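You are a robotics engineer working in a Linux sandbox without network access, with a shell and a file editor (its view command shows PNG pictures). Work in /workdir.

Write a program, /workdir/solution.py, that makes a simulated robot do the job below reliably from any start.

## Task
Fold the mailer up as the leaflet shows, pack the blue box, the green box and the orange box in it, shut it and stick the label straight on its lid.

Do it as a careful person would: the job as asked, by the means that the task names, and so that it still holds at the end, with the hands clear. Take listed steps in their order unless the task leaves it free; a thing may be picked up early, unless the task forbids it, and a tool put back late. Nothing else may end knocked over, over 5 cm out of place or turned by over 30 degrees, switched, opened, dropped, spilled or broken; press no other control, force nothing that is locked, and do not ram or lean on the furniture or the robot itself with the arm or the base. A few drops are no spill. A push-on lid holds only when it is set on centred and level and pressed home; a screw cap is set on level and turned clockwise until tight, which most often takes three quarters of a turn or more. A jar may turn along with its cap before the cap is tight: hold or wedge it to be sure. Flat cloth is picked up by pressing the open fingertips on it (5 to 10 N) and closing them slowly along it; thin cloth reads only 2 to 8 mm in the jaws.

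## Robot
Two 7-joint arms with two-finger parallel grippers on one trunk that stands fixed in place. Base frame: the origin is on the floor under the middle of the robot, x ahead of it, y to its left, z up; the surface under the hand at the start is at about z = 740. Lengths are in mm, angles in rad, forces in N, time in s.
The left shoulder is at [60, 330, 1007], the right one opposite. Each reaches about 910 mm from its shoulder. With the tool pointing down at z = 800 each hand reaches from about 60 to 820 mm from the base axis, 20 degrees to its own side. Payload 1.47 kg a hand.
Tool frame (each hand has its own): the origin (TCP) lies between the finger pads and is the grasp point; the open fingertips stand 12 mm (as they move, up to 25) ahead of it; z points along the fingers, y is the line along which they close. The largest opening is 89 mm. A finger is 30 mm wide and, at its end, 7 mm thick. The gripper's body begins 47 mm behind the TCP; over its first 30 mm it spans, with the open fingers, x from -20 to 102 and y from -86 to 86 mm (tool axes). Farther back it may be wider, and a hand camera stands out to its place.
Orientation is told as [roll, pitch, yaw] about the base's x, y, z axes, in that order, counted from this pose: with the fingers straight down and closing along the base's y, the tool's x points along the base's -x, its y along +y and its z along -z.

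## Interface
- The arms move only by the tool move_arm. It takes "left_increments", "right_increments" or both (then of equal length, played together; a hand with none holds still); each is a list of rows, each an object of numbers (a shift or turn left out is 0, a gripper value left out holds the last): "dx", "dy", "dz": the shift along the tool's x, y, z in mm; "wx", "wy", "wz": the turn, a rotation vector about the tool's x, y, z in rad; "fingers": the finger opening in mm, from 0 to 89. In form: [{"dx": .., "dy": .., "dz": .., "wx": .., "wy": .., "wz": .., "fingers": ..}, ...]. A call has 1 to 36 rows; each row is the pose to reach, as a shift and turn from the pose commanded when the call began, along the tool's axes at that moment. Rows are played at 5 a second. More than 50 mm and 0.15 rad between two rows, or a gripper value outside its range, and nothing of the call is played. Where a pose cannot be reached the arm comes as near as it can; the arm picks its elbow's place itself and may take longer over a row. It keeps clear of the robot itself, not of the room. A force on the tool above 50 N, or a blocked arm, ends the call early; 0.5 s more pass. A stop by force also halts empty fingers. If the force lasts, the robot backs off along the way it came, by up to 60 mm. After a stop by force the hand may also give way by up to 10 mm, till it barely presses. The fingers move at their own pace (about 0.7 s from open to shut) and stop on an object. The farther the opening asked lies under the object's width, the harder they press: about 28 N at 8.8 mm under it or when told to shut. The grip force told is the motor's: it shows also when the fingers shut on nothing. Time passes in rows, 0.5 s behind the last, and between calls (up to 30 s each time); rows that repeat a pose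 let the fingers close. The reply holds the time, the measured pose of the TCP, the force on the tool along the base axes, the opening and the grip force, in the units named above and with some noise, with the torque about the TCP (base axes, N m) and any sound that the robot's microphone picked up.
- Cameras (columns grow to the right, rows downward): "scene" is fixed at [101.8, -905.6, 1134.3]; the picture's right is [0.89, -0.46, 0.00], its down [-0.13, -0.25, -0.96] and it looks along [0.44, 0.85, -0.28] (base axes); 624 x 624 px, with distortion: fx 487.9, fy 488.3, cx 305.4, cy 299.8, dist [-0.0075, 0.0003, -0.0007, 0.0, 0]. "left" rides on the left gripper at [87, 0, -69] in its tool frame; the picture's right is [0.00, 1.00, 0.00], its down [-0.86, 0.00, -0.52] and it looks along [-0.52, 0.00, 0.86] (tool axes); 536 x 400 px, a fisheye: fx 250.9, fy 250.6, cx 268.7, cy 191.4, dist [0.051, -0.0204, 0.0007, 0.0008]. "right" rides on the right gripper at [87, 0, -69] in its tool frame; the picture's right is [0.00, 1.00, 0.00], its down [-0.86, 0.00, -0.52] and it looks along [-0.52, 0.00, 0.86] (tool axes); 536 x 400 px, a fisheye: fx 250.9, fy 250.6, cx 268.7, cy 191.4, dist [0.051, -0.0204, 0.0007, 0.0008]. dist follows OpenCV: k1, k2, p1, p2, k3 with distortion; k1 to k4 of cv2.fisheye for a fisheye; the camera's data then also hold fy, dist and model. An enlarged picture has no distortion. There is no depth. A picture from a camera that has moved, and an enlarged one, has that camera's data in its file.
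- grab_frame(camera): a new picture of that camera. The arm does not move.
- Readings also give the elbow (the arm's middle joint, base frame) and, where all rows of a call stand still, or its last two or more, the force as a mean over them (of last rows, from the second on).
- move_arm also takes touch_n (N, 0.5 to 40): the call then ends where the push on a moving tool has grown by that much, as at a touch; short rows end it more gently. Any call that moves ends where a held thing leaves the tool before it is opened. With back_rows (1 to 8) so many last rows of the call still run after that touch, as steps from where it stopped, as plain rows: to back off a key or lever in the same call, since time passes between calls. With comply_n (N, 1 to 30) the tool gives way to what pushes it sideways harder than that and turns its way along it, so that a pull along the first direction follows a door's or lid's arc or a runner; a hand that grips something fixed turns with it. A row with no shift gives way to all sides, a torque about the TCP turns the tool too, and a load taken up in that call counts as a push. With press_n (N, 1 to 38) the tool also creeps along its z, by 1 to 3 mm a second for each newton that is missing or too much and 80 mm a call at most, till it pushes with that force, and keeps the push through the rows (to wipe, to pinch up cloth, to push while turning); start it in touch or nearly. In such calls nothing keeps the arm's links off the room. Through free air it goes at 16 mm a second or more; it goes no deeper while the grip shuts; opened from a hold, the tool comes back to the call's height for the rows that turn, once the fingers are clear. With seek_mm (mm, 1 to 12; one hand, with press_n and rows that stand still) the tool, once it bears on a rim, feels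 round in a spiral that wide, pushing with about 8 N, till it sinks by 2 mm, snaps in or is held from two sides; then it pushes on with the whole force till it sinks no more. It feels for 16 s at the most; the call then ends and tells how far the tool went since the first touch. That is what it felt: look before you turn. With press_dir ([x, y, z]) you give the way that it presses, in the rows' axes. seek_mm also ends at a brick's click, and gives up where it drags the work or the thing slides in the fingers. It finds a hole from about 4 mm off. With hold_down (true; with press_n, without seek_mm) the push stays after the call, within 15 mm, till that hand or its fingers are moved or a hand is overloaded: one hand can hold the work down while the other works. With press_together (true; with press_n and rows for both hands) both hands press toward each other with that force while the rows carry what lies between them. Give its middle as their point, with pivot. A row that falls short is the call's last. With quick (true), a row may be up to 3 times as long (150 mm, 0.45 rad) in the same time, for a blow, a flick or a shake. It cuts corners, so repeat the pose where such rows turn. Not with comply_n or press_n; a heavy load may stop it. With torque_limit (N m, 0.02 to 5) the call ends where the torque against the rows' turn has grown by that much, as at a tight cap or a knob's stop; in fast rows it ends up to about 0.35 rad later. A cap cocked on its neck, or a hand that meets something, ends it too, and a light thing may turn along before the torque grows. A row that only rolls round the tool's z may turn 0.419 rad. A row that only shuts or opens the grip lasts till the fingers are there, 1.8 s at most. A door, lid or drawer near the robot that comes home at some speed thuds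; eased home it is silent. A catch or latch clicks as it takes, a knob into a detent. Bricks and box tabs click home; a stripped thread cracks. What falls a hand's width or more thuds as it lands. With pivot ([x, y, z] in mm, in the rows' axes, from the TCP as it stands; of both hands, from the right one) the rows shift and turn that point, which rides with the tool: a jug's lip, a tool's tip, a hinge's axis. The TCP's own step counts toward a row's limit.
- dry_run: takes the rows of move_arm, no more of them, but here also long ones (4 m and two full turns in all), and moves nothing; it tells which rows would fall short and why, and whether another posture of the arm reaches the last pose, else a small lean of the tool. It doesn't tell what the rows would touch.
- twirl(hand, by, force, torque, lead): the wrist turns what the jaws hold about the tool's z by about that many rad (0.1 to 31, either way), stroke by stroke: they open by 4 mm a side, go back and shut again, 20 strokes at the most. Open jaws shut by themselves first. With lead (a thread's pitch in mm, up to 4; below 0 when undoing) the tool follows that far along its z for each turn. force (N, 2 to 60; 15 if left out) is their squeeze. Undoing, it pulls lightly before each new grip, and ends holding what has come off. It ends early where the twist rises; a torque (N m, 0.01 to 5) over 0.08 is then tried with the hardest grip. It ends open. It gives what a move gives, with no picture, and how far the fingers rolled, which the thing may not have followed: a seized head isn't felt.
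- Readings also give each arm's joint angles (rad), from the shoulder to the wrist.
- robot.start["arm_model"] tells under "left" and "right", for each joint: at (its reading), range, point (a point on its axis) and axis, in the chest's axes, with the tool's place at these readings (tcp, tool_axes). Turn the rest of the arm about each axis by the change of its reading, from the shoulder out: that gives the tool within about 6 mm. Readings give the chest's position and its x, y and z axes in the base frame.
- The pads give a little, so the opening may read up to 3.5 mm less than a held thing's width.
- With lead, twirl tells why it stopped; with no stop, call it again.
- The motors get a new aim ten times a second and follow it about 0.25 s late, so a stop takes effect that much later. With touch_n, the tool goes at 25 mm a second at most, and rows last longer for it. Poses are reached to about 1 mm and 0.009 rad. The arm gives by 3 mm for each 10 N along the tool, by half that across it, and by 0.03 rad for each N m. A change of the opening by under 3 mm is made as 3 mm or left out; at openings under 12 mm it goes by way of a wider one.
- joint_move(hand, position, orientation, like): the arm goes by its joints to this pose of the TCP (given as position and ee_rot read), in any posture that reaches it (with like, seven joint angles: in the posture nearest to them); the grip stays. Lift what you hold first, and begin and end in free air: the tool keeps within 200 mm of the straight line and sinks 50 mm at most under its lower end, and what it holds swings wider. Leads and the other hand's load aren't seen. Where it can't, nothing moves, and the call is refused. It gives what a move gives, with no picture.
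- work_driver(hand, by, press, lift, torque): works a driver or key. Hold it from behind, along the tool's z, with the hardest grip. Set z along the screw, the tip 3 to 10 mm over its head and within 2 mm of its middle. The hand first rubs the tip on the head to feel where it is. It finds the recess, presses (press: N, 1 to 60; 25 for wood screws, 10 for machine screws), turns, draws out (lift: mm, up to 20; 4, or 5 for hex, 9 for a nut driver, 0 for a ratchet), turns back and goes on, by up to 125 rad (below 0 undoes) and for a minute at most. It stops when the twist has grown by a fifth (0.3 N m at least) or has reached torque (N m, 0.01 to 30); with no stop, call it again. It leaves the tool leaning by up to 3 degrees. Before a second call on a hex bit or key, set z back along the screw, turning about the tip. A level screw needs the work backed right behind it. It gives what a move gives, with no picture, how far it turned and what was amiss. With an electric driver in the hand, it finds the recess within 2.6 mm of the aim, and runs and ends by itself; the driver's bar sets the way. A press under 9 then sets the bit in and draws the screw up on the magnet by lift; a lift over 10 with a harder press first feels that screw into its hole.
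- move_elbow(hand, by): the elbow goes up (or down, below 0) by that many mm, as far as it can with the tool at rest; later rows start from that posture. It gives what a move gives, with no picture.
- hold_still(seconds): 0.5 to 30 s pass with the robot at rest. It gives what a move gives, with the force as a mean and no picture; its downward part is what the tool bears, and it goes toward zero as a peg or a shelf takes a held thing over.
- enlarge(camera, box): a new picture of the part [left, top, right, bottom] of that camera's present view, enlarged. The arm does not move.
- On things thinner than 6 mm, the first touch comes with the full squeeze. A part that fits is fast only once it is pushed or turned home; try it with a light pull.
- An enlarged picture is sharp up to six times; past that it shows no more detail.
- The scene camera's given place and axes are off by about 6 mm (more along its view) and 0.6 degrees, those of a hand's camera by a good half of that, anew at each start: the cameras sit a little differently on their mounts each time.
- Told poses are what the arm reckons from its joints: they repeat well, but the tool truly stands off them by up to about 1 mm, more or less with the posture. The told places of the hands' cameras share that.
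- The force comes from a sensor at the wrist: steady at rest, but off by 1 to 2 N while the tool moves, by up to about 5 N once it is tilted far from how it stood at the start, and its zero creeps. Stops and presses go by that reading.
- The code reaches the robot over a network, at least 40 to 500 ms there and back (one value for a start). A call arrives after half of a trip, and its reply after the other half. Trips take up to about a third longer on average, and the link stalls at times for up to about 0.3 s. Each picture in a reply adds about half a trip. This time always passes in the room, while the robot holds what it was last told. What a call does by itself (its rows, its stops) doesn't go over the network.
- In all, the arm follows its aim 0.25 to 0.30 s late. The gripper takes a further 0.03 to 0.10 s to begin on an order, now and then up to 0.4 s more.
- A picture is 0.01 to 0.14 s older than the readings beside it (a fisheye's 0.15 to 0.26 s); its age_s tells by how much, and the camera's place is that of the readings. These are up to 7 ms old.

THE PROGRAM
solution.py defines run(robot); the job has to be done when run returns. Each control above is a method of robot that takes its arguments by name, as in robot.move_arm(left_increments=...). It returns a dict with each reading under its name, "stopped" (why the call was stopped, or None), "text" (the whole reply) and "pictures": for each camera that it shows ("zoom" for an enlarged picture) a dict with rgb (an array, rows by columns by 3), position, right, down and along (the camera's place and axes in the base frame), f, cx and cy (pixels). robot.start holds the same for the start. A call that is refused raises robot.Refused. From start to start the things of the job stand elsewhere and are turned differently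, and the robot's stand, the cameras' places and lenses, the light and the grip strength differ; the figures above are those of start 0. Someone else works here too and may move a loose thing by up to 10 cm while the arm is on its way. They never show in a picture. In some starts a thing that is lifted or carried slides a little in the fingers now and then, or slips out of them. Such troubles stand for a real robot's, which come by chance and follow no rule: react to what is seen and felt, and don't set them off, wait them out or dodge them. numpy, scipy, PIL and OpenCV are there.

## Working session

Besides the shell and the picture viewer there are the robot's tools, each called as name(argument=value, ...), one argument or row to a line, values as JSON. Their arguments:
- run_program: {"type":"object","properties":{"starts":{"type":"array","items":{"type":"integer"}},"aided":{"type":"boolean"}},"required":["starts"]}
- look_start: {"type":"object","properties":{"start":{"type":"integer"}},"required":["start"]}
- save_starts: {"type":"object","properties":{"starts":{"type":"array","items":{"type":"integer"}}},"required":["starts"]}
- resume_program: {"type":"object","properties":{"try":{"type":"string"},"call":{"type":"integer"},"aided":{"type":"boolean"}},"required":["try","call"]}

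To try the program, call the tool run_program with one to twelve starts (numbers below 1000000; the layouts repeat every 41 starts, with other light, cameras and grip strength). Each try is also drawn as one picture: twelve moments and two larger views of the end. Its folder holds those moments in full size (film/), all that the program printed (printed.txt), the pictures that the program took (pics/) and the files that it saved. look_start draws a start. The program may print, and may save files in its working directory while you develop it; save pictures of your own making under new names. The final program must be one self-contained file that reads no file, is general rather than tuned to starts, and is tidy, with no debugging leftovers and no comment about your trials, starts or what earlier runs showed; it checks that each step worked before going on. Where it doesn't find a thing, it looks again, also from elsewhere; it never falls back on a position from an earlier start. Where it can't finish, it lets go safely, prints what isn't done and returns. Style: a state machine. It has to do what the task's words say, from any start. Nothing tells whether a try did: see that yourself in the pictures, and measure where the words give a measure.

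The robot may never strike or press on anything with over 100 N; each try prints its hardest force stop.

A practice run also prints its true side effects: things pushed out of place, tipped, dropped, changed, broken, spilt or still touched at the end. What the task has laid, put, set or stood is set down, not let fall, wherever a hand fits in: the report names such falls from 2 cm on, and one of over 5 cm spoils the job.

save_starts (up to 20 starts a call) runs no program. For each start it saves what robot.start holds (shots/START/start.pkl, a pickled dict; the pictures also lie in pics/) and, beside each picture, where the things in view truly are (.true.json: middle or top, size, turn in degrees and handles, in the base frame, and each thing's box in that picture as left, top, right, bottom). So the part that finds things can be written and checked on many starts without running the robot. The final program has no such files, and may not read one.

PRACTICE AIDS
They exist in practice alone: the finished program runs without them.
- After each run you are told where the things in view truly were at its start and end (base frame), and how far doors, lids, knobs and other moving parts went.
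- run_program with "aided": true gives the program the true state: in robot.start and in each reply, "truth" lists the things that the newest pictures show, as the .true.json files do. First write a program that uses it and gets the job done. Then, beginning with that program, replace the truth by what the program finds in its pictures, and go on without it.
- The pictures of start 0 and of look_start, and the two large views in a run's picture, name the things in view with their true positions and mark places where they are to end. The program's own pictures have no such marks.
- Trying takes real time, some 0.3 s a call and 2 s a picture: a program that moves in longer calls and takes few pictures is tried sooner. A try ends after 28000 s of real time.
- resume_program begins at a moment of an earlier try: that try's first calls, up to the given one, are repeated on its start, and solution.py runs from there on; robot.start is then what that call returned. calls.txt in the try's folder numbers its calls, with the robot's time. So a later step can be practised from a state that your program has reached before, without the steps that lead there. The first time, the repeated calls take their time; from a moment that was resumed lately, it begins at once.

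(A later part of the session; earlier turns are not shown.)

```bash
cd /workdir && for s in 1028 1029; do echo == $s; grep -v "False False cam" runs/072_start$s/log.txt | cut -c1-260; done
```

```text
== 1028
  box #30 orange True [3.8, 0.8, -0.6] cam z311
  box #30 blue True [-5.2, -1.5, -0.8] cam z311
survey the table #0-30 t51 F1  [378, -86, -112]
make room #30-45 t86 F1  [378, -86, -112]
make room #45-61 t115 F1  [378, -86, -112]
make room #61-77 t143 F3  [378, -86, -112]
make room #77-77 t143 F0  [378, -86, -112]
wall and the tuck flap #77-112 t215 F26 fw=83 [380, -86, -113]
wall and the tuck flap #112-130 t251 F1 fw=83 [403, 94, -90]
wall and the tuck flap #130-164 t320 F27 fw=83 [401, 91, -89]
  NOTE #180 move_arm fold:1484 ['stopped in row 2 (left hand): the force on the tool passed its limit at 50 N (the readings are from after the stop); the commanded pose is now the measured one']
old the right back ear #164-181 t358 F2 fw=83 [401, 91, -89]
PRINT Trying to fold the right back ear: the arm was stopped: stopped in row 2 (left hand): the force on the tool passed its limit at 50 N (the readings are from after the stop); the commanded pose is now the measured one.
  look #220 True 0.66 363 [-3.3, 1.6, -0.4]  
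old the right back ear #187-221 t440 F40 fw=82 rbe=95 [402, 91, -89]
fold the left back ear #221-257 t515 F28 fw=82 lbe=93 rbe=95 [402, 92, -89]
ld the right front ear #257-285 t584 F7 fw=83 rbe=95 rfe=90 tf=58 [402, 92, -89]
old the left front ear #285-315 t645 F7 fw=83 lbe=93 lfe=88 tf=58 [401, 91, -90]
  look #339 True 0.74 202 [-1.7, 2.0, 0.1] {'back': 45, 'lid': -2, 'tuck': 13} bw=42 fw=91 lbe=93 lfe=88 rbe=95 rfe=89
  NOTE #360 move_arm seat_tab:1633 ['heard: click']
nd lock the right side #315-370 t758 F16 lbe=89 lfe=88 rbe=89 rfe=89 riw=89 row=90 rwt=90 [404, 93, -89]
  NOTE #395 move_arm seat_tab:1633 ['heard: click']
lock the left side #370-405 t829 F15 lfe=90 liw=90 low=90 lwt=89 rfe=89 riw=90 row=90 rwt=89 [404, 93, -89]
slide the tray out #405-422 t865 F1 bw=89 fw=89 lbe=90 lfe=90 liw=91 low=90 lwt=88 tf=6 [457, 30, -90]
  box #437 green True [4.9, 2.7, 0.6] cam z184
  box #437 orange True [-3.1, -3.8, -0.9] cam z184
  box #440 green True [4.9, 2.2, 0.0] cam z118
  box #440 orange True [-3.5, -3.7, -1.4] cam z118
  box #440 blue True [3.8, 3.1, -1.3] cam z118
pack the boxes #422-446 t907 F1 bw=89 fw=89 liw=91 lwt=88 riw=90 rwt=89 tf=6 [457, 30, -90]
PRINT Trying to pack the boxes: the blue box has slipped from the fingers.
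pack the boxes #449-481 t966 F2 bw=89 fw=89 rbe=90 rfe=90 riw=90 row=90 rwt=89 tf=6 [457, 30, -90]
  REFUSED #492 joint_move it found no way there; nothing moved
  box #496 green True [4.0, 2.7, 0.0] cam z185
  box #499 green True [3.9, 3.2, -0.8] cam z117
pack the boxes #481-509 t1019 F1 bw=89 fw=89 lbe=90 lfe=90 liw=91 low=90 lwt=88 tf=6 [457, 30, -90]
pack the boxes #509-538 t1077 F2 bw=89 fw=89 liw=91 lwt=88 riw=90 rwt=89 tf=6 [457, 30, -90]
pack the boxes #538-549 t1098 F1 bw=89 fw=89 liw=91 lwt=88 riw=90 rwt=89 tf=6 [457, 30, -90]
fold in the tuck flap #549-577 t1162 F14 fw=90 lwt=88 rfe=90 riw=90 row=90 rwt=89 tf=52 [458, 30, -90]
fold in the right wing #577-605 t1232 F13 fw=90 lwt=88 rbe=90 rfe=90 riw=90 rlw=95 row=90 rwt=89 tf=52 [457, 31, -90]
fold in the left wing #605-630 t1289 F13 fw=90 lbe=90 lfe=90 liw=92 llw=94 low=90 lwt=87 rlw=94 tf=52 [458, 31, -90]
shut the lid #630-658 t1354 F15 bw=91 fw=89 lbe=90 lfe=90 liw=93 llw=94 low=90 lwt=87 lid=92 tf=88 [459, 31, -90]
take the label #658-673 t1394 F5 lwt=87 lid=92 rbe=90 rfe=90 riw=87 rlw=94 row=90 rwt=92 [459, 31, -90]
  REFUSED #679 joint_move it found no way there; nothing moved
  REFUSED #679 joint_move it found no way there; nothing moved
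  REFUSED #679 joint_move it found no way there; nothing moved
  REFUSED #679 joint_move it found no way there; nothing moved
  REFUSED #679 joint_move it found no way there; nothing moved
  REFUSED #679 joint_move it found no way there; nothing moved
  REFUSED #680 joint_move it found no way there; nothing moved
  REFUSED #680 joint_move it found no way there; nothing moved
  REFUSED #680 joint_move it found no way there; nothing moved
  REFUSED #680 joint_move it found no way there; nothing moved
  REFUSED #680 joint_move it found no way there; nothing moved
  REFUSED #680 joint_move it found no way there; nothing moved
  NOTE #681 move_arm stick_label:1804 ["right hand out of reach, approached as far as the arm can: row 19 (row 19: the arm would meet the robot's body; short by 29.0 mm and 0.0 rad)"]
  REFUSED #682 joint_move it found no way there; nothing moved
  REFUSED #682 joint_move it found no way there; nothing moved
  REFUSED #682 joint_move it found no way there; nothing moved
  REFUSED #682 joint_move it found no way there; nothing moved
  REFUSED #682 joint_move it found no way there; nothing moved
  REFUSED #682 joint_move it found no way there; nothing moved
  REFUSED #683 joint_move it found no way there; nothing moved
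  REFUSED #683 joint_move it found no way there; nothing moved
  REFUSED #683 joint_move it found no way there; nothing moved
  REFUSED #683 joint_move it found no way there; nothing moved
  REFUSED #683 joint_move it found no way there; nothing moved
  REFUSED #683 joint_move it found no way there; nothing moved
  NOTE #684 move_arm stick_label:1804 ["right hand out of reach, approached as far as the arm can: row 19 (row 19: the arm would meet the robot's body; short by 29.0 mm and 0.0 rad)"]
stick the label on #673-685 t1428 F4 bw=91 fw=89 lwt=87 lid=92 rfe=90 riw=87 rlw=94 row=90 rwt=92 tf=88 [459, 31, -90]
PRINT Trying to stick the label on: the arm cannot reach.
  REFUSED #691 joint_move it found no way there; nothing moved
  REFUSED #691 joint_move it found no way there; nothing moved
  REFUSED #691 joint_move it found no way there; nothing moved
  REFUSED #691 joint_move it found no way there; nothing moved
  REFUSED #691 joint_move it found no way there; nothing moved
  REFUSED #691 joint_move it found no way there; nothing moved
  REFUSED #692 joint_move it found no way there; nothing moved
  REFUSED #692 joint_move it found no way there; nothing moved
  REFUSED #692 joint_move it found no way there; nothing moved
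  REFUSED #692 joint_move it found no way there; nothing moved
  REFUSED #692 joint_move it found no way there; nothing moved
  REFUSED #692 joint_move it found no way there; nothing moved
  NOTE #693 move_arm stick_label:1804 ["right hand out of reach, approached as far as the arm can: row 19 (row 19: the arm would meet the robot's body; short by 23.0 mm and 0.0 rad)"]
  REFUSED #694 joint_move it found no way there; nothing moved
  REFUSED #694 joint_move it found no way there; nothing moved
  REFUSED #694 joint_move it found no way there; nothing moved
  REFUSED #694 joint_move it found no way there; nothing moved
  REFUSED #694 joint_move it found no way there; nothing moved
  REFUSED #694 joint_move it found no way there; nothing moved
  REFUSED #695 joint_move it found no way there; nothing moved
  REFUSED #695 joint_move it found no way there; nothing moved
  REFUSED #695 joint_move it found no way there; nothing moved
  REFUSED #695 joint_move it found no way there; nothing moved
  REFUSED #695 joint_move it found no way there; nothing moved
  REFUSED #695 joint_move it found no way there; nothing moved
  NOTE #696 move_arm stick_label:1804 ["right hand out of reach, approached as far as the arm can: row 19 (row 19: the arm would meet the robot's body; short by 28.0 mm and 0.0 rad)"]
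stick the label on #686-697 t1461 F4 bw=91 fw=89 lwt=87 lid=92 rfe=90 riw=87 rlw=94 row=90 rwt=92 tf=88 [459, 31, -90]
PRINT Trying to stick the label on: the arm cannot reach.
  REFUSED #703 joint_move it found no way there; nothing moved
  REFUSED #703 joint_move it found no way there; nothing moved
  REFUSED #703 joint_move it found no way there; nothing moved
  REFUSED #703 joint_move it found no way there; nothing moved
  REFUSED #703 joint_move it found no way there; nothing moved
  REFUSED #703 joint_move it found no way there; nothing moved
  REFUSED #704 joint_move it found no way there; nothing moved
  REFUSED #704 joint_move it found no way there; nothing moved
  REFUSED #704 joint_move it found no way there; nothing moved
  REFUSED #704 joint_move it found no way there; nothing moved
  REFUSED #704 joint_move it found no way there; nothing moved
  REFUSED #704 joint_move it found no way there; nothing moved
  NOTE #705 move_arm stick_label:1804 ["right hand out of reach, approached as far as the arm can: row 19 (row 19: the arm would meet the robot's body; short by 26.0 mm and 0.0 rad)"]
  REFUSED #706 joint_move it found no way there; nothing moved
  REFUSED #706 joint_move it found no way there; nothing moved
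  REFUSED #706 joint_move it found no way there; nothing moved
  REFUSED #706 joint_move it found no way there; nothing moved
  REFUSED #706 joint_move it found no way there; nothing moved
  REFUSED #706 joint_move it found no way there; nothing moved
  REFUSED #707 joint_move it found no way there; nothing moved
  REFUSED #707 joint_move it found no way there; nothing moved
  REFUSED #707 joint_move it found no way there; nothing moved
  REFUSED #707 joint_move it found no way there; nothing moved
  REFUSED #707 joint_move it found no way there; nothing moved
  REFUSED #707 joint_move it found no way there; nothing moved
  NOTE #708 move_arm stick_label:1804 ["right hand out of reach, approached as far as the arm can: row 19 (row 19: the arm would meet the robot's body; short by 29.0 mm and 0.0 rad)"]
stick the label on #698-709 t1494 F4 bw=91 fw=89 lwt=87 lid=92 rfe=90 riw=87 rlw=94 row=90 rwt=92 tf=88 [459, 31, -90]
PRINT Trying to stick the label on: the arm cannot reach.
  REFUSED #715 joint_move it found no way there; nothing moved
  REFUSED #715 joint_move it found no way there; nothing moved
  REFUSED #715 joint_move it found no way there; nothing moved
  REFUSED #715 joint_move it found no way there; nothing moved
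  REFUSED #715 joint_move it found no way there; nothing moved
  REFUSED #715 joint_move it found no way there; nothing moved
  REFUSED #716 joint_move it found no way there; nothing moved
  REFUSED #716 joint_move it found no way there; nothing moved
  REFUSED #716 joint_move it found no way there; nothing moved
  REFUSED #716 joint_move it found no way there; nothing moved
  REFUSED #716 joint_move it found no way there; nothing moved
  REFUSED #716 joint_move it found no way there; nothing moved
  NOTE #717 move_arm stick_label:1804 ["right hand out of reach, approached as far as the arm can: row 19 (row 19: the arm would meet the robot's body; short by 28.0 mm and 0.0 rad)"]
  REFUSED #718 joint_move it found no way there; nothing moved
  REFUSED #718 joint_move it found no way there; nothing moved
  REFUSED #718 joint_move it found no way there; nothing moved
  REFUSED #718 joint_move it found no way there; nothing moved
  REFUSED #718 joint_move it found no way there; nothing moved
  REFUSED #718 joint_move it found no way there; nothing moved
  REFUSED #719 joint_move it found no way there; nothing moved
  REFUSED #719 joint_move it found no way there; nothing moved
  REFUSED #719 joint_move it found no way there; nothing moved
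  REFUSED #719 joint_move it found no way there; nothing moved
  REFUSED #719 joint_move it found no way there; nothing moved
  REFUSED #719 joint_move it found no way there; nothing moved
  NOTE #720 move_arm stick_label:1804 ["right hand out of reach, approached as far as the arm can: row 19 (row 19: the arm would meet the robot's body; short by 24.0 mm and 0.0 rad)"]
stick the label on #710-721 t1527 F4 bw=91 fw=89 lwt=87 lid=92 rfe=90 riw=87 rlw=94 row=90 rwt=92 tf=88 [459, 31, -90]
PRINT Trying to stick the label on: the arm cannot reach.
  REFUSED #727 joint_move it found no way there; nothing moved
  REFUSED #727 joint_move it found no way there; nothing moved
  REFUSED #727 joint_move it found no way there; nothing moved
  REFUSED #727 joint_move it found no way there; nothing moved
  REFUSED #727 joint_move it found no way there; nothing moved
  REFUSED #727 joint_move it found no way there; nothing moved
  REFUSED #728 joint_move it found no way there; nothing moved
  REFUSED #728 joint_move it found no way there; nothing moved
  REFUSED #728 joint_move it found no way there; nothing moved
  REFUSED #728 joint_move it found no way there; nothing moved
  REFUSED #728 joint_move it found no way there; nothing moved
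  REFUSED #728 joint_move it found no way there; nothing moved
  NOTE #729 move_arm stick_label:1804 ["right hand out of reach, approached as far as the arm can: row 19 (row 19: the arm would meet the robot's body; short by 25.0 mm and 0.0 rad)"]
  REFUSED #730 joint_move it found no way there; nothing moved
  REFUSED #730 joint_move it found no way there; nothing moved
  REFUSED #730 joint_move it found no way there; nothing moved
  REFUSED #730 joint_move it found no way there; nothing moved
  REFUSED #730 joint_move it found no way there; nothing moved
  REFUSED #730 joint_move it found no way there; nothing moved
  REFUSED #731 joint_move it found no way there; nothing moved
  REFUSED #731 joint_move it found no way there; nothing moved
  REFUSED #731 joint_move it found no way there; nothing moved
  REFUSED #731 joint_move it found no way there; nothing moved
  REFUSED #731 joint_move it found no way there; nothing moved
  REFUSED #731 joint_move it found no way there; nothing moved
  NOTE #732 move_arm stick_label:1804 ["right hand out of reach, approached as far as the arm can: row 19 (row 19: the arm would meet the robot's body; short by 29.0 mm and 0.0 rad)"]
stick the label on #722-733 t1560 F4 bw=91 fw=89 lwt=87 lid=92 rfe=90 riw=87 rlw=94 row=90 rwt=92 tf=88 [459, 31, -90]
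PRINT Trying to stick the label on: the arm cannot reach.
  NOTE #735 move_arm let_go:1330 ["right hand out of reach, approached as far as the arm can: row 28 (row 28: the arm would meet the robot's body; short by 5.0 mm and 0.0 rad)"]
  NOTE #736 move_arm let_go:1330 ["right hand out of reach, approached as far as the arm can: row 1 (row 1: the arm would meet the robot's body; short by 10.0 mm and 0.0 rad)"]
  NOTE #737 move_arm let_go:1330 ["right hand out of reach, approached as far as the arm can: row 1 (row 1: the arm would meet the robot's body; short by 15.0 mm and 0.0 rad)"]
  NOTE #738 move_arm let_go:1330 ["right hand out of reach, approached as far as the arm can: row 1 (row 1: the arm would meet the robot's body; short by 20.0 mm and 0.0 rad)"]
PRINT Not done: stick the label on, inspect the label.
END t1574 #741 {'blue': [51, 1, 11, 90], 'green': [-51, 1, 11, 90], 'orange': [-1, 4, 11, 90], 'label': [14, -53, 275, 1]}
== 1029
survey the table #0-31 t46 F0  [456, 66, -86]
make room #31-46 t73 F1  [456, 66, -86]
make room #46-62 t100 F1  [456, 66, -86]
make room #62-85 t135 F1  [456, 66, -86]
make room #85-85 t135 F0  [456, 66, -86]
wall and the tuck flap #85-120 t210 F26 fw=82 [456, 66, -86]
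wall and the tuck flap #120-135 t232 F1 fw=82 [403, 135, -90]
wall and the tuck flap #135-169 t296 F27 fw=82 [402, 133, -89]
old the right back ear #169-204 t370 F37 fw=82 rbe=93 [402, 133, -89]
fold the left back ear #204-240 t441 F25 fw=82 lbe=93 [402, 134, -89]
ld the right front ear #240-270 t510 F7 fw=83 rbe=93 rfe=88 tf=58 [400, 133, -89]
old the left front ear #270-300 t569 F7 fw=83 lbe=93 lfe=87 tf=58 [400, 133, -90]
  look #324 True 0.76 204 [-1.2, 0.7, 0.4] {'back': 44, 'lid': -2, 'tuck': 13} bw=41 fw=91 lbe=93 lfe=87 rbe=93 rfe=88
  NOTE #355 move_arm seat_tab:1637 ['heard: click']
nd lock the right side #300-361 t684 F29 lbe=90 lfe=87 rbe=89 rfe=89 riw=92 row=90 rwt=87 [404, 136, -89]
  NOTE #386 move_arm seat_tab:1633 ['heard: click']
lock the left side #361-397 t752 F19 lfe=90 liw=89 low=90 lwt=91 rfe=89 riw=94 row=90 rwt=86 [405, 137, -89]
slide the tray out #397-414 t787 F1 bw=89 fw=89 lbe=90 lfe=90 liw=90 low=90 lwt=90 tf=6 [460, 31, -90]
pack the boxes #414-438 t832 F1 bw=89 fw=89 liw=90 lwt=90 riw=94 rwt=86 tf=6 [460, 31, -90]
PRINT Trying to pack the boxes: the blue box has slipped from the fingers.
  box #455 blue True [-4.9, 1.8, 1.8] cam z367
  box #459 blue True [-5.9, -0.8, -0.5] cam z184
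  box #462 blue True [-8.2, -0.7, -0.7] cam z118
pack the boxes #441-472 t886 F2 bw=89 fw=89 rbe=90 rfe=90 riw=94 row=90 rwt=86 tf=6 [460, 31, -90]
pack the boxes #472-496 t931 F1 bw=89 fw=89 lfe=89 liw=90 low=90 lwt=90 rwt=86 tf=6 [460, 31, -90]
PRINT Trying to pack the boxes: the green box has slipped from the fingers.
pack the boxes #499-532 t999 F3 bw=89 fw=89 lbe=90 lfe=89 liw=90 low=90 lwt=90 tf=6 [460, 31, -90]
pack the boxes #532-561 t1053 F2 bw=89 fw=89 liw=90 lwt=90 riw=94 rwt=86 tf=6 [460, 31, -90]
pack the boxes #561-572 t1074 F1 bw=89 fw=89 liw=90 lwt=90 riw=94 rwt=86 tf=6 [460, 31, -90]
fold in the tuck flap #572-600 t1136 F14 fw=90 lwt=89 rfe=90 riw=94 row=90 rwt=86 tf=51 [461, 31, -90]
fold in the right wing #600-628 t1201 F13 fw=90 lwt=89 rbe=90 rfe=90 riw=94 rlw=94 row=90 rwt=85 tf=50 [461, 30, -90]
fold in the left wing #628-653 t1256 F15 fw=90 lbe=90 lfe=90 liw=91 llw=95 low=90 lwt=88 rlw=94 tf=50 [461, 31, -90]
shut the lid #653-681 t1318 F18 bw=91 fw=89 lbe=90 lfe=90 liw=92 llw=94 low=90 lwt=88 lid=82 tf=97 [461, 31, -90]
take the label #681-696 t1354 F2 fw=89 lid=82 rbe=90 rfe=90 riw=95 rlw=94 row=90 rwt=84 tf=97 [461, 31, -90]
  held right seen [1.0, -2.7] 1.3 true [0.6, -2.9, 58.1] -0.1 grip [0.4, 0.9, -0.0] [-1, 0, 0]
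stick the label on #696-722 t1418 F16 fw=89 llw=94 lwt=87 lid=82 rfe=90 riw=96 rlw=94 row=90 rwt=84 tf=97 [370, 33, -96]
inspect the label #722-737 t1448 F1 lfe=90 liw=92 llw=94 low=90 lwt=87 [370, 33, -96]
END t1448 #737 {'blue': [52, -7, 11, -92], 'green': [-53, 4, 11, 89], 'orange': [0, 3, 11, -90], 'label': [20, 2, 81, -1]}
```

View /workdir/runs/072_start1029/film.png

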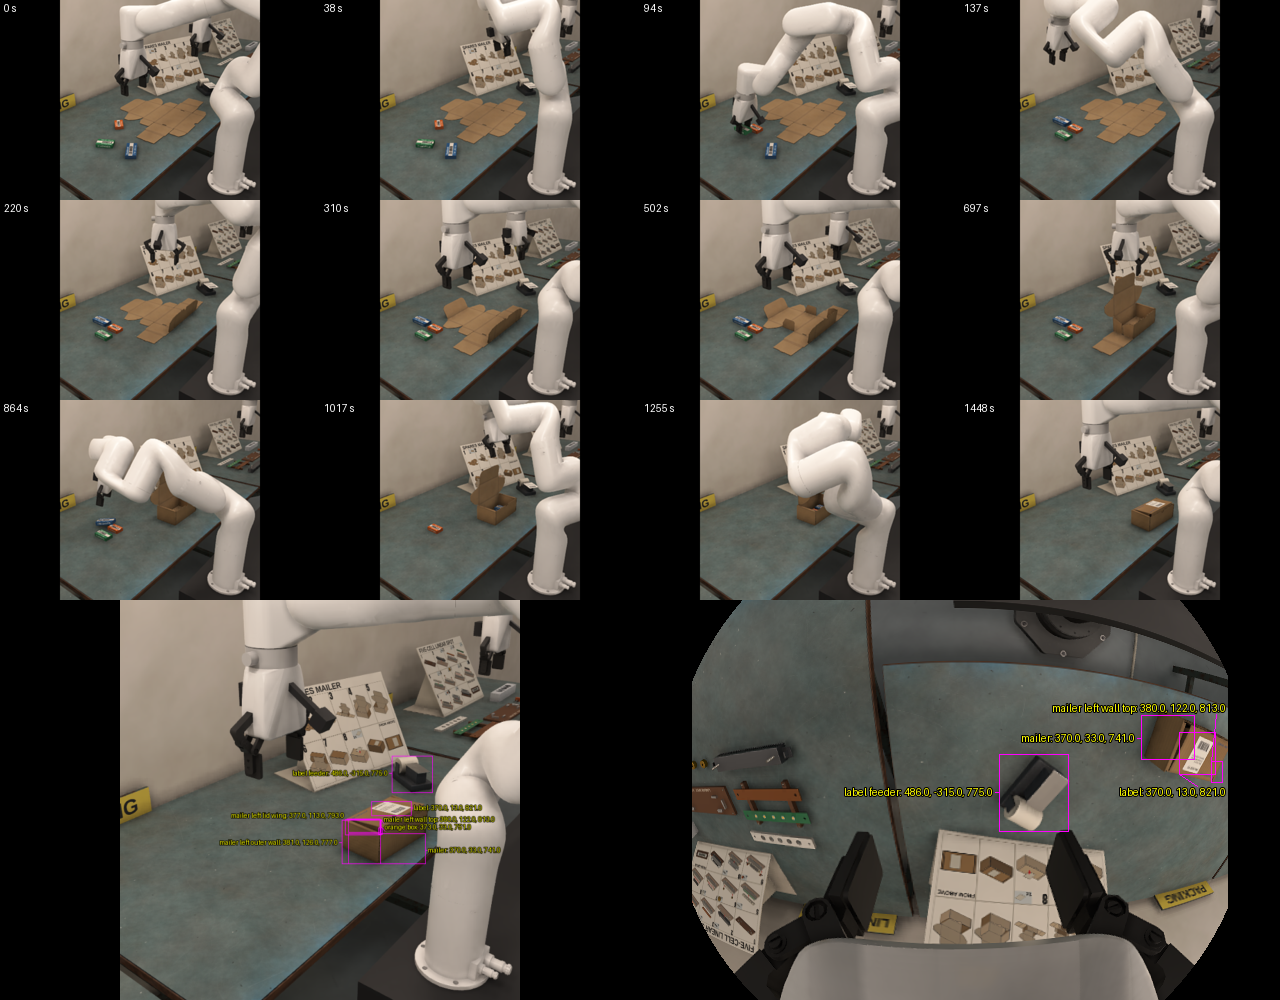

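```bash
cd /workdir && grep -E "^#(17[0-9]|18[01]|19[5-9]|20[0-5]) " runs/072_start1028/trace.txt | cut -c1-230; echo; awk '/^#65[89] /,/^#687 /' runs/072_start1028/trace.txt | grep -v REFUSED | cut -c1-260
```

```text
#171 t335 m retire:1301 l p[-358.1, -56.8, 340.0] F[0, 0, 0] g88.7/0 r* p[106.7, -18.9, 319.8] F[0, 0, 0] g88.7/0
#172 t338 m retire:1301 l p[-358.0, -56.7, 339.9] F[-1, 0, 0] g88.7/0 r* p[541.8, -69.6, 339.4] F[0, 0, 0] g88.7/0
#173 t343 m fold:1480 l* p[-29.4, 19.1, 49.6] F[0, 0, 0] g0.0/23 r p[541.8, -69.8, 339.3] F[0, 0, 0] g88.7/0
#174 t349 j fold:1481 l p[-30.2, 18.5, 49.5] F[0, 0, 0] g0.0/23 r* p[109.5, 81.1, 319.8] F[0, 1, 0] g88.7/0 [-0.4, 0.3, 1.1, 1.6, -0.2, 1.4, -2.4]
#175 t351 m fold:1481 l p[-30.2, 18.5, 49.6] F[0, 0, 0] g0.0/22 r* p[109.6, 80.9, 190.0] F[0, 0, 1] g69.9/0
#176 t352 m view:1185 l p[-30.3, 18.5, 49.5] F[0, 0, 0] g0.0/23 r* p[109.5, 80.9, 190.2] F[0, 0, 0] g69.9/0
#178 t355 m fold:1483 l p[-29.8, 17.0, 49.5] F[0, 0, -1] g0.0/22 r* p[109.2, 81.5, 25.3] F[0, 0, 1] g69.9/0
#179 t356 m fold:1483 l p[-29.8, 17.0, 49.5] F[0, 0, 0] g0.0/23 r* p[108.9, 81.3, 21.8] F[0, 0, 1] g69.9/0 stopped in row 5 (right hand): the force on the tool changed by as much as was asked; the commanded pose now lies on the ro
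#180 t358 m fold:1484 l* p[-31.2, 19.3, 32.4] F[-1, 0, 2] g6.1/0 r p[110.0, 81.7, 22.1] F[0, 0, 0] g69.9/0 stopped in row 2 (left hand): the force on the tool passed its limit at 50 N (the readings are from after the stop); the co
#195 t386 m retire:1301 l p[-357.4, -56.3, 338.9] F[0, 0, -1] g88.7/0 r* p[542.1, -69.2, 339.4] F[0, 0, 0] g88.7/0
#196 t390 m fold:1480 l* p[-29.3, 20.1, 49.6] F[0, 0, -1] g0.0/23 r p[542.1, -69.2, 339.3] F[0, 0, 0] g88.7/0
#197 t397 j fold:1481 l p[-29.8, 19.5, 49.1] F[0, 0, 0] g0.0/23 r* p[109.0, 81.0, 320.1] F[0, 0, 0] g88.7/0 [-0.4, 0.3, 1.2, 1.6, -0.2, 1.4, -2.3]
#198 t399 m fold:1481 l p[-29.8, 19.5, 49.1] F[0, 0, 0] g0.0/23 r* p[109.9, 80.9, 190.0] F[0, 0, 0] g69.9/0
#199 t400 m view:1185 l p[-29.8, 19.5, 49.1] F[0, 0, 0] g0.0/23 r* p[110.2, 80.7, 190.2] F[0, 0, 0] g69.9/0
#201 t402 m fold:1483 l p[-29.5, 17.9, 49.2] F[0, 0, 0] g0.0/22 r* p[109.3, 80.8, 25.1] F[1, 1, 1] g69.9/0
#202 t403 m fold:1483 l p[-29.4, 17.9, 49.1] F[0, 0, 0] g0.0/23 r* p[109.7, 81.0, 21.8] F[0, 0, 0] g69.9/0 stopped in row 5 (right hand): the force on the tool changed by as much as was asked; the commanded pose now lies on the ro
#203 t404 m fold:1484 l* p[-30.0, 19.8, 32.0] F[0, -1, 2] g0.0/22 r p[109.7, 80.9, 21.8] F[0, 0, 0] g69.9/0
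#204 t406 m fold:1484 l* p[-29.9, 20.0, 31.3] F[-6, -14, 37] g0.0/22 r p[109.7, 80.2, 22.3] F[0, 0, 0] g69.9/0
#205 t407 m fold:1484 l* p[-30.0, 19.7, 31.4] F[-3, -4, 27] g0.0/22 r p[109.8, 80.5, 22.1] F[0, 0, 0] g69.9/0

#659 t1356 m retire:1301 l* p[-182.7, 84.5, 319.1] F[0, 0, -1] g88.7/0 r p[483.7, -116.1, 340.0] F[0, 0, 0] g88.7/0
#660 t1358 j retire:1301 l* p[-416.8, -124.5, 339.9] F[0, 0, -1] g88.7/0 r p[483.8, -116.3, 340.0] F[0, 0, 0] g88.7/0 [-0.5, -0.6, 0.1, 2.2, 0.0, 1.5, 2.7]
#661 t1359 m retire:1301 l* p[-416.6, -124.4, 339.9] F[0, 0, -1] g88.7/0 r p[483.8, -116.3, 340.1] F[0, 0, 0] g88.7/0
#662 t1366 j look:1192 l p[-416.4, -124.1, 339.9] F[0, 0, 0] g88.7/0 r* p[396.7, 109.8, 319.9] F[1, 0, 0] g88.7/0 [-0.7, 1.0, 1.6, 1.0, -0.9, 2.2, -2.7]
#663 t1367 m look:1192 l p[-416.4, -124.2, 339.9] F[0, 0, 0] g88.7/0 r* p[397.5, 109.8, 279.2] F[1, 0, 0] g88.7/0
#664 t1368 m view:1185 l p[-416.5, -124.2, 339.9] F[0, 0, 0] g88.7/0 r* p[397.0, 109.8, 279.5] F[1, 0, 0] g88.7/0
#666 t1376 m take_label:1785 l p[-416.4, -124.2, 339.9] F[0, -1, -1] g88.7/0 r* p[397.1, 110.1, 320.0] F[1, 0, 0] g88.7/0
#667 t1380 j take_label:1785 l p[-416.4, -124.2, 339.9] F[0, 0, -1] g88.7/0 r* p[431.5, 28.8, 319.2] F[-4, 0, 1] g88.7/0 [0.2, -0.7, -0.4, 2.7, 1.3, 0.4, -0.2]
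#668 t1383 m take_label:1785 l p[-416.4, -124.2, 339.9] F[0, 0, 0] g88.7/0 r* p[430.2, 27.7, 115.7] F[-4, 0, 1] g20.3/0
#669 t1386 m take_label:1786 l p[-416.4, -124.2, 339.9] F[0, -1, 0] g88.7/0 r* p[415.1, 64.8, 72.0] F[-4, -1, 1] g20.3/0
#670 t1388 m take_label:1787 l p[-416.5, -124.2, 339.8] F[0, 0, 0] g88.7/0 r* p[415.1, 65.5, 76.6] F[-4, 2, 2] g0.3/23
#671 t1389 m pinch:1309 l p[-416.5, -124.2, 339.9] F[0, 0, 0] g88.7/0 r* p[415.2, 65.0, 76.6] F[-4, 1, 3] g0.3/24
#672 t1394 m take_label:1790 l p[-416.5, -124.2, 339.8] F[0, 0, 0] g88.7/0 r* p[424.3, 42.7, 175.7] F[-4, 0, 1] g0.3/23
## take the label #658-673 t1394 F5 lwt=87 lid=92 rbe=90 rfe=90 riw=87 rlw=94 row=90 rwt=92 [459, 31, -90]
#674 t1397 m look:1192 l* p[-106.9, -19.2, 305.8] F[0, 0, 0] g88.7/0 r p[424.7, 42.7, 175.7] F[-4, 0, 1] g0.3/24
#675 t1398 m view:1185 l* p[-107.3, -19.1, 306.0] F[0, 0, 0] g88.7/0 r p[424.6, 42.7, 175.7] F[-4, 0, 1] g0.3/24
## look #676 True 0.92 287 err [-1.2, 1.0, -0.9]  fw=89 lbe=90 lfe=90 liw=93 llw=94 low=90 lwt=87 lid=92 tf=88
#677 t1400 m retire:1301 l* p[-107.6, -18.7, 319.6] F[0, -1, 0] g88.7/0 r p[423.8, 47.2, 175.7] F[-4, 0, 1] g0.3/24
#678 t1403 m retire:1301 l* p[-416.0, -126.0, 340.0] F[0, 0, 0] g88.7/0 r p[423.6, 47.0, 175.9] F[-4, 0, 1] g0.3/24
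#679 t1405 m stick_label:1804 l p[-415.7, -125.9, 340.0] F[0, 0, 0] g88.7/0 r* p[423.2, 46.9, 320.9] F[-4, 0, 1] g0.3/24
#680 t1410 m stick_label:1804 l p[-415.8, -125.9, 339.9] F[0, 0, -1] g88.7/0 r* p[483.1, -113.3, 341.2] F[0, 1, 0] g0.3/25
#681 t1416 m stick_label:1804 l p[-416.0, -125.7, 339.7] F[0, 0, 0] g88.7/0 r* p[19.8, -44.9, 195.6] F[-4, 0, 1] g0.3/24 right hand out of reach, approached as far as the arm can: row 19 (row 19: the arm would meet the robot's body; short by 29.0 mm and 0.0 ra
##   NOTE #681 move_arm stick_label:1804 ["right hand out of reach, approached as far as the arm can: row 19 (row 19: the arm would meet the robot's body; short by 29.0 mm and 0.0 rad)"]
#682 t1418 m stick_label:1804 l p[-415.9, -125.8, 339.7] F[0, 0, 0] g88.7/0 r* p[19.7, -43.9, 320.3] F[-4, 0, 1] g0.3/24
#683 t1422 m stick_label:1804 l p[-416.1, -125.8, 339.7] F[0, 0, 0] g88.7/0 r* p[484.0, -112.7, 338.1] F[0, 0, 0] g0.3/24
#684 t1428 m stick_label:1804 l p[-416.0, -125.7, 339.7] F[0, 0, 0] g88.7/0 r* p[20.1, -41.5, 195.9] F[-4, 0, 1] g0.3/24 right hand out of reach, approached as far as the arm can: row 19 (row 19: the arm would meet the robot's body; short by 29.0 mm and 0.0 ra
##   NOTE #684 move_arm stick_label:1804 ["right hand out of reach, approached as far as the arm can: row 19 (row 19: the arm would meet the robot's body; short by 29.0 mm and 0.0 rad)"]
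## stick the label on #673-685 t1428 F4 bw=91 fw=89 lwt=87 lid=92 rfe=90 riw=87 rlw=94 row=90 rwt=92 tf=88 [459, 31, -90]
## PRINT Trying to stick the label on: the arm cannot reach.
#686 t1430 m let_go:1335 l p[-416.0, -125.7, 339.7] F[0, 0, 0] g88.7/0 r* p[20.0, -41.9, 320.6] F[-4, 0, 1] g0.3/24
#687 t1433 m look:1192 l* p[-106.7, -20.2, 306.0] F[0, 0, 0] g88.7/0 r p[20.2, -41.8, 320.6] F[-4, 0, 1] g0.3/24
```

```bash
cd /workdir && awk '/^#43[5-9] /,/^#472 /' runs/072_start1029/trace.txt | cut -c1-200 | head -60; echo; awk '/^#664 /,/^#682 /' runs/072_start1029/trace.txt | cut -c1-200; echo;  awk '/^#/' runs/072_start1030/trace.txt | grep -E "shut:|agree" | tail -16 | cut -c1-200
```

```text
#435 t824 m carry:1435 l* p[700.8, 311.5, 28.1] F[0, -1, 1] g41.4/15 r p[339.9, -450.0, 339.9] F[-1, 0, 1] g88.5/0
#436 t825 m carry:1438 l* p[655.3, 315.3, 73.3] F[0, -1, 0] g35.0/0 r p[340.0, -450.1, 339.9] F[0, 0, 0] g88.5/0 stopped in row 7 (left hand): the held thing left the tool; the commanded pose is now t
#437 t832 m carry:1438 l* p[457.5, 30.8, 138.1] F[0, 0, 0] g35.0/0 r* p[339.9, -449.8, 339.9] F[0, 0, 1] g88.5/0
## pack the boxes #414-438 t832 F1 bw=89 fw=89 liw=90 lwt=90 riw=94 rwt=86 tf=6 [460, 31, -90]
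## PRINT Trying to pack the boxes: the blue box has slipped from the fingers.
#439 t834 m release:1319 l* p[457.5, 30.9, 138.0] F[0, 0, 1] g54.7/0 r p[339.9, -449.6, 339.9] F[0, 0, 0] g88.5/0
#440 t835 m release:1320 l* p[449.4, 30.6, 177.4] F[0, 0, 1] g54.3/0 r p[339.9, -449.7, 339.9] F[-1, 0, 0] g88.5/0
#441 t836 m let_go:1335 l* p[449.2, 30.9, 320.1] F[0, 0, 1] g54.3/0 r p[339.9, -449.7, 339.9] F[-1, 0, 0] g88.5/0
#442 t839 j look:1192 l* p[442.1, 138.7, 319.5] F[1, 0, 1] g54.3/0 r p[339.8, -449.7, 339.9] F[0, 0, 0] g88.5/0 [0.5, -0.2, -0.0, 1.9, -0.0, 1.4, 2.4]
#443 t840 m look:1192 l* p[441.4, 138.9, 305.8] F[1, 0, 0] g88.9/0 r p[339.9, -449.6, 339.9] F[0, 0, 1] g88.5/0
#444 t841 m view:1185 l* p[441.4, 138.9, 305.9] F[0, 0, 1] g88.9/0 r p[339.9, -449.7, 339.9] F[-1, 0, 1] g88.5/0
## look #445 True 0.77 264 err [-0.2, 1.1, 0.1]  fw=89 lbe=90 lfe=90 liw=90 low=90 lwt=90 tf=6
#446 t842 m look:1192 l* p[-108.0, -19.6, 319.9] F[0, 0, 0] g88.9/0 r p[480.5, -122.5, 339.9] F[0, -1, 1] g88.5/0
#447 t849 j look:1192 l* p[-2.0, -9.5, 319.4] F[0, 0, 0] g88.9/0 r p[480.4, -122.5, 339.9] F[0, 0, 1] g88.5/0 [0.4, 0.4, 0.2, 1.3, 0.1, 1.8, -2.7]
#448 t850 m look:1192 l* p[-1.4, -10.2, 298.9] F[0, 0, 0] g88.5/0 r p[480.4, -122.5, 339.9] F[0, -1, 1] g88.5/0
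#449 t851 m view:1185 l* p[-1.5, -10.2, 299.1] F[0, 0, 0] g88.9/0 r p[480.4, -122.5, 339.9] F[0, -1, 1] g88.5/0
#451 t852 m look:1192 l* p[-1.5, -9.9, 319.3] F[1, 1, 0] g88.5/0 r p[480.5, -122.4, 339.9] F[0, 0, 1] g88.5/0
#452 t854 j look:1192 l* p[-280.5, 145.2, 319.8] F[1, 0, 0] g88.9/0 r p[480.2, -122.2, 339.9] F[0, 0, 1] g88.5/0 [-0.5, 0.9, 1.4, 0.9, -0.9, 2.1, -2.7]
#453 t855 m look:1192 l* p[-280.8, 145.3, 276.8] F[0, 0, 0] g88.9/0 r p[480.4, -122.5, 339.9] F[0, 0, 1] g88.5/0
#454 t856 m view:1185 l* p[-280.2, 145.2, 276.9] F[0, 0, 0] g88.9/0 r p[480.5, -122.5, 339.9] F[0, 0, 1] g88.5/0
## box #455 blue True [-4.9, 1.8, 1.8] cam z367 [667, 315, -155]
##   box #455 blue True [-4.9, 1.8, 1.8] cam z367
#456 t860 m approach:1412 l* p[606.6, 313.0, 319.8] F[0, 0, 1] g88.9/0 r p[339.9, -449.7, 339.9] F[0, 0, 0] g88.5/0
#457 t863 m approach:1412 l* p[668.1, 312.6, 134.2] F[0, 0, 1] g88.9/0 r p[339.9, -449.7, 339.9] F[0, 0, 0] g88.5/0
#458 t864 m view:1185 l* p[668.2, 312.7, 134.5] F[0, 0, 1] g88.9/0 r p[339.9, -449.6, 339.9] F[0, 0, 0] g88.5/0
## box #459 orange True [1.7, 2.7, -1.6] cam z184 [599, 321, 0]
## box #459 green True [-1.7, -3.1, 0.3] cam z184 [600, 390, 180]
## box #459 blue True [-5.9, -0.8, -0.5] cam z184 [667, 315, -155]
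##   box #459 blue True [-5.9, -0.8, -0.5] cam z184
#460 t865 m approach:1415 l* p[667.7, 315.5, 67.6] F[0, 0, 1] g88.9/0 r p[339.9, -449.6, 339.9] F[0, 0, 1] g88.5/0
#461 t866 m view:1185 l* p[667.5, 315.8, 67.7] F[0, 0, 1] g88.9/0 r p[339.9, -449.6, 339.9] F[0, 0, 0] g88.5/0
## box #462 orange True [2.0, 2.7, -1.7] cam z118 [599, 321, 0]
## box #462 green True [-2.0, -2.9, -1.2] cam z118 [600, 390, 180]
## box #462 blue True [-8.2, -0.7, -0.7] cam z118 [667, 315, -155]
##   box #462 blue True [-8.2, -0.7, -0.7] cam z118
#463 t868 m carry:1432 l* p[669.7, 317.3, 68.0] F[0, 0, 1] g57.8/0 r p[339.9, -449.7, 339.9] F[0, 0, 0] g88.5/0
#464 t870 m carry:1433 l* p[669.4, 316.3, 28.4] F[0, 0, 1] g57.8/0 r p[339.9, -449.7, 339.9] F[0, 0, 0] g88.5/0
#465 t872 m carry:1435 l* p[669.5, 316.2, 28.9] F[0, 0, 1] g42.6/16 r p[339.9, -449.7, 339.9] F[0, 0, 1] g88.5/0
#466 t876 m carry:1438 l* p[458.0, 30.3, 138.6] F[0, 0, 0] g42.6/16 r p[340.0, -449.8, 340.0] F[0, 0, 1] g88.5/0
#467 t881 m carry:1439 l* p[458.2, 30.9, 35.7] F[0, 0, 0] g42.6/16 r p[340.1, -449.8, 339.9] F[0, 0, 0] g88.5/0
#468 t882 m carry:1445 l* p[458.1, -7.5, 41.1] F[1, 0, 0] g42.6/16 r p[340.1, -449.7, 339.9] F[0, 0, 1] g88.5/0
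#469 t884 m carry:1446 l* p[458.6, -8.1, 36.0] F[1, 0, 1] g42.6/16 r p[340.1, -449.8, 339.9] F[0, 0, 0] g88.5/0 stopped in row 4 (left hand): the force on the tool changed by as much as was asked; the
#470 t885 m carry:1448 l* p[458.6, -8.2, 36.3] F[0, -1, 1] g49.0/0 r p[340.1, -449.8, 339.9] F[0, 0, 1] g88.5/0
#471 t886 m carry:1451 l* p[449.9, 4.8, 129.7] F[1, 0, 0] g49.0/0 r p[340.2, -449.7, 339.9] F[0, 0, 1] g88.5/0
## pack the boxes #441-472 t886 F2 bw=89 fw=89 rbe=90 rfe=90 riw=94 row=90 rwt=86 tf=6 [460, 31, -90]
#473 t888 m look:1192 l* p[449.5, 4.3, 319.9] F[0, 0, 1] g49.0/0 r p[340.1, -449.8, 339.9] F[0, 0, 0] g88.5/0
#474 t894 j look:1192 l* p[441.9, 138.6, 320.4] F[1, 0, 1] g49.0/0 r p[340.1, -449.8, 339.9] F[0, 0, 1] g88.5/0 [0.4, -0.2, 0.0, 1.9, -0.0, 1.4, 2.4]
#475 t895 m look:1192 l* p[441.5, 138.9, 305.9] F[0, 0, 1] g88.9/0 r p[340.1, -449.8, 339.9] F[0, 0, 1] g88.5/0
#476 t896 m view:1185 l* p[441.5, 138.9, 305.8] F[1, 0, 1] g88.9/0 r p[340.1, -449.8, 339.9] F[0, 0, 1] g88.5/0
## look #477 True 0.70 248 err [-0.1, 1.3, 0.2]  fw=89 lbe=90 lfe=89 liw=90 low=90 lwt=90 tf=6
#478 t897 m look:1192 l* p[-107.7, -19.4, 319.7] F[1, 0, 0] g88.9/0 r p[480.5, -122.5, 339.9] F[0, 0, 1] g88.5/0
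#479 t904 j look:1192 l* p[-1.4, -9.5, 320.6] F[0, 0, 0] g88.9/0 r p[480.5, -122.6, 339.9] F[0, 0, 0] g88.5/0 [0.4, 0.4, 0.3, 1.3, 0.1, 1.8, -2.7]
#480 t905 m look:1192 l* p[-2.2, -9.9, 297.9] F[0, 0, 0] g88.9/0 r p[480.5, -122.7, 339.9] F[0, -1, 0] g88.5/0
#481 t906 m view:1185 l* p[-2.0, -9.9, 297.9] F[0, 0, 0] g88.9/0 r p[480.5, -122.6, 339.9] F[0, -1, 0] g88.5/0
#483 t908 m approach:1412 l* p[451.6, 33.2, 320.8] F[0, 0, 0] g88.9/0 r p[340.0, -449.8, 339.9] F[-1, 0, 0] g88.5/0
#484 t912 j approach:1412 l* p[606.7, 392.6, 320.6] F[0, 0, 0] g88.9/0 r p[340.1, -449.7, 339.9] F[-1, 0, 1] g88.5/0 [0.4, 0.6, -1.0, 1.1, 0.4, 1.8, -0.4]
#485 t914 m approach:1412 l* p[606.9, 392.3, 134.2] F[0, 0, 0] g88.9/0 r p[340.0, -449.8, 339.9] F[-1, 0, 0] g88.5/0
#486 t915 m view:1185 l* p[606.9, 392.6, 134.4] F[0, 0, 1] g88.9/0 r p[340.1, -449.8, 339.9] F[-1, 0, 1] g88.5/0
## box #487 orange True [-0.4, 0.7, -1.5] cam z184 [599, 321, 0]
## box #487 blue False False cam z184 [454, -16, 179]

#664 t1280 m shut:1738 l p[-417.8, -121.7, 340.0] F[0, 0, 0] g88.9/0 r* p[120.2, 22.7, 79.2] F[0, -1, 1] g30.4/0
#665 t1281 m shut:1739 l p[-417.5, -121.8, 340.1] F[1, 0, 0] g88.9/0 r* p[119.5, 23.0, 73.1] F[2, -3, 15] g32.7/6
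#666 t1284 j shut:1743 l* p[0.3, 40.0, 319.9] F[0, 0, 0] g88.9/0 r p[119.5, 23.1, 73.1] F[2, -3, 14] g32.7/6 [1.3, 0.5, -1.0, 1.3, 0.4, 1.7, 1.9]
#667 t1286 m shut:1743 l* p[0.0, 41.0, 251.6] F[0, 0, 0] g35.7/0 r p[119.4, 23.2, 73.1] F[2, -3, 14] g32.7/6
#668 t1289 m shut:1745 l* p[-0.6, 39.2, 187.6] F[0, 0, 4] g39.5/1 r p[119.4, 23.2, 73.1] F[2, -3, 14] g32.7/6
#669 t1293 m shut:1745 l* p[0.4, -36.9, 111.8] F[1, -2, 4] g42.2/2 r p[119.4, 23.3, 73.1] F[1, -3, 14] g32.7/5
#670 t1297 m shut:1745 l* p[0.0, -48.0, 87.8] F[-3, 3, 14] g74.5/7 r p[119.3, 23.4, 73.1] F[2, -3, 14] g32.7/6
#671 t1303 m shut:1745 l* p[0.1, -45.7, 86.6] F[-4, 5, 17] g75.6/9 r p[119.4, 23.3, 73.1] F[1, -3, 14] g32.7/6
#672 t1306 m shut:1745 l* p[-0.2, -52.3, 162.5] F[0, 0, 0] g70.7/0 r p[119.4, 23.4, 73.1] F[2, -3, 14] g32.7/5
#673 t1307 m shut:1746 l p[0.1, -52.2, 162.5] F[0, 0, 0] g70.7/0 r* p[169.1, 22.8, 140.6] F[0, -1, 0] g30.4/0
#674 t1308 m retire:1301 l p[-0.1, -52.1, 162.6] F[0, 0, 0] g70.7/0 r* p[169.0, 22.0, 319.8] F[0, -1, 0] g30.4/0
#675 t1311 m retire:1301 l p[-0.1, -52.1, 162.5] F[0, 0, 0] g70.7/0 r* p[481.2, -122.7, 340.8] F[-1, 0, 0] g88.9/0
#676 t1313 m look:1192 l* p[-0.5, -51.5, 319.6] F[0, 0, 0] g70.7/0 r p[481.1, -122.5, 340.8] F[-1, -1, 0] g88.9/0
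#677 t1316 j look:1192 l* p[-182.6, 87.0, 319.0] F[0, 0, 0] g70.7/0 r p[481.0, -122.4, 340.8] F[-1, -1, 1] g88.9/0 [0.2, 0.1, -0.1, 1.6, 0.3, 1.5, 1.3]
#678 t1317 m look:1192 l* p[-182.4, 86.0, 257.7] F[1, 0, 0] g88.9/0 r p[481.1, -122.6, 340.8] F[-1, -1, 0] g88.9/0
#679 t1318 m view:1185 l* p[-182.1, 86.1, 257.6] F[0, 0, 0] g88.9/0 r p[481.2, -122.6, 340.8] F[-1, -1, 1] g88.9/0
## look #680 True 0.79 333 err [1.7, -1.7, 0.0]  bw=91 fw=89 lbe=90 lfe=90 liw=92 llw=94 low=90 lwt=88 lid=82 tf=97
## agree 1.00 of 1256
## agree 1.00 of 1521
## agree 0.99 of 79
## shut the lid #653-681 t1318 F18 bw=91 fw=89 lbe=90 lfe=90 liw=92 llw=94 low=90 lwt=88 lid=82 tf=97 [461, 31, -90]
#682 t1320 m retire:1301 l* p[-184.8, 89.0, 318.9] F[0, 0, 0] g88.9/0 r p[478.9, -119.1, 340.7] F[-1, -1, 1] g88.9/0

## agree 0.81 of 626
#627 t1302 j shut:1737 l p[-417.9, -124.9, 340.2] F[0, 0, 0] g88.7/0 r* p[176.9, 22.3, 319.9] F[1, 0, 1] g88.7/0 [-1.0, -0.3, 0.9, 2.2, 1.2, 1.5, 2.7]
#628 t1304 m shut:1737 l p[-417.9, -124.9, 340.3] F[0, 0, 0] g88.7/0 r* p[177.2, 21.1, 115.7] F[1, 0, 1] g30.3/0
#629 t1305 m shut:1738 l p[-418.2, -125.1, 340.2] F[0, 0, 0] g88.7/0 r* p[118.4, 22.4, 80.7] F[0, 1, 0] g30.3/0
#630 t1307 m shut:1739 l p[-417.9, -125.2, 340.4] F[0, 0, 0] g88.7/0 r* p[118.0, 22.6, 73.6] F[3, -4, 13] g32.3/6
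#631 t1310 j shut:1743 l* p[-0.3, 40.1, 320.0] F[-1, 0, 0] g88.7/0 r p[118.0, 22.7, 73.5] F[1, -2, 13] g32.3/5 [1.3, 0.5, -1.0, 1.3, 0.5, 1.7, 1.9]
#632 t1312 m shut:1743 l* p[0.4, 41.4, 251.7] F[0, 0, 0] g36.0/0 r p[118.0, 22.7, 73.6] F[2, -2, 13] g32.3/6
#633 t1315 m shut:1745 l* p[0.0, 38.9, 187.4] F[-1, 0, 3] g39.4/1 r p[118.0, 22.8, 73.6] F[1, -2, 13] g32.3/6
#634 t1319 m shut:1745 l* p[0.9, -36.5, 111.4] F[2, 3, 2] g43.2/4 r p[118.0, 22.9, 73.5] F[1, -1, 13] g32.3/5
#635 t1323 m shut:1745 l* p[0.3, -52.0, 82.2] F[0, 1, 2] g71.7/1 r p[117.9, 22.9, 73.5] F[1, -1, 13] g32.3/6
#636 t1329 m shut:1745 l* p[0.4, -51.6, 80.1] F[-1, 1, 5] g72.1/2 r p[118.0, 23.1, 73.5] F[1, -1, 12] g32.3/5
#637 t1332 m shut:1745 l* p[0.4, -52.3, 161.8] F[0, 1, -1] g71.1/0 r p[118.0, 23.1, 73.5] F[1, -1, 13] g32.3/5
#638 t1333 m shut:1746 l p[0.6, -52.1, 161.7] F[0, 1, 0] g71.1/0 r* p[168.3, 22.3, 140.5] F[0, 0, 0] g30.3/0
## agree 1.00 of 1184
## agree 1.00 of 1526
## agree 0.99 of 126
```

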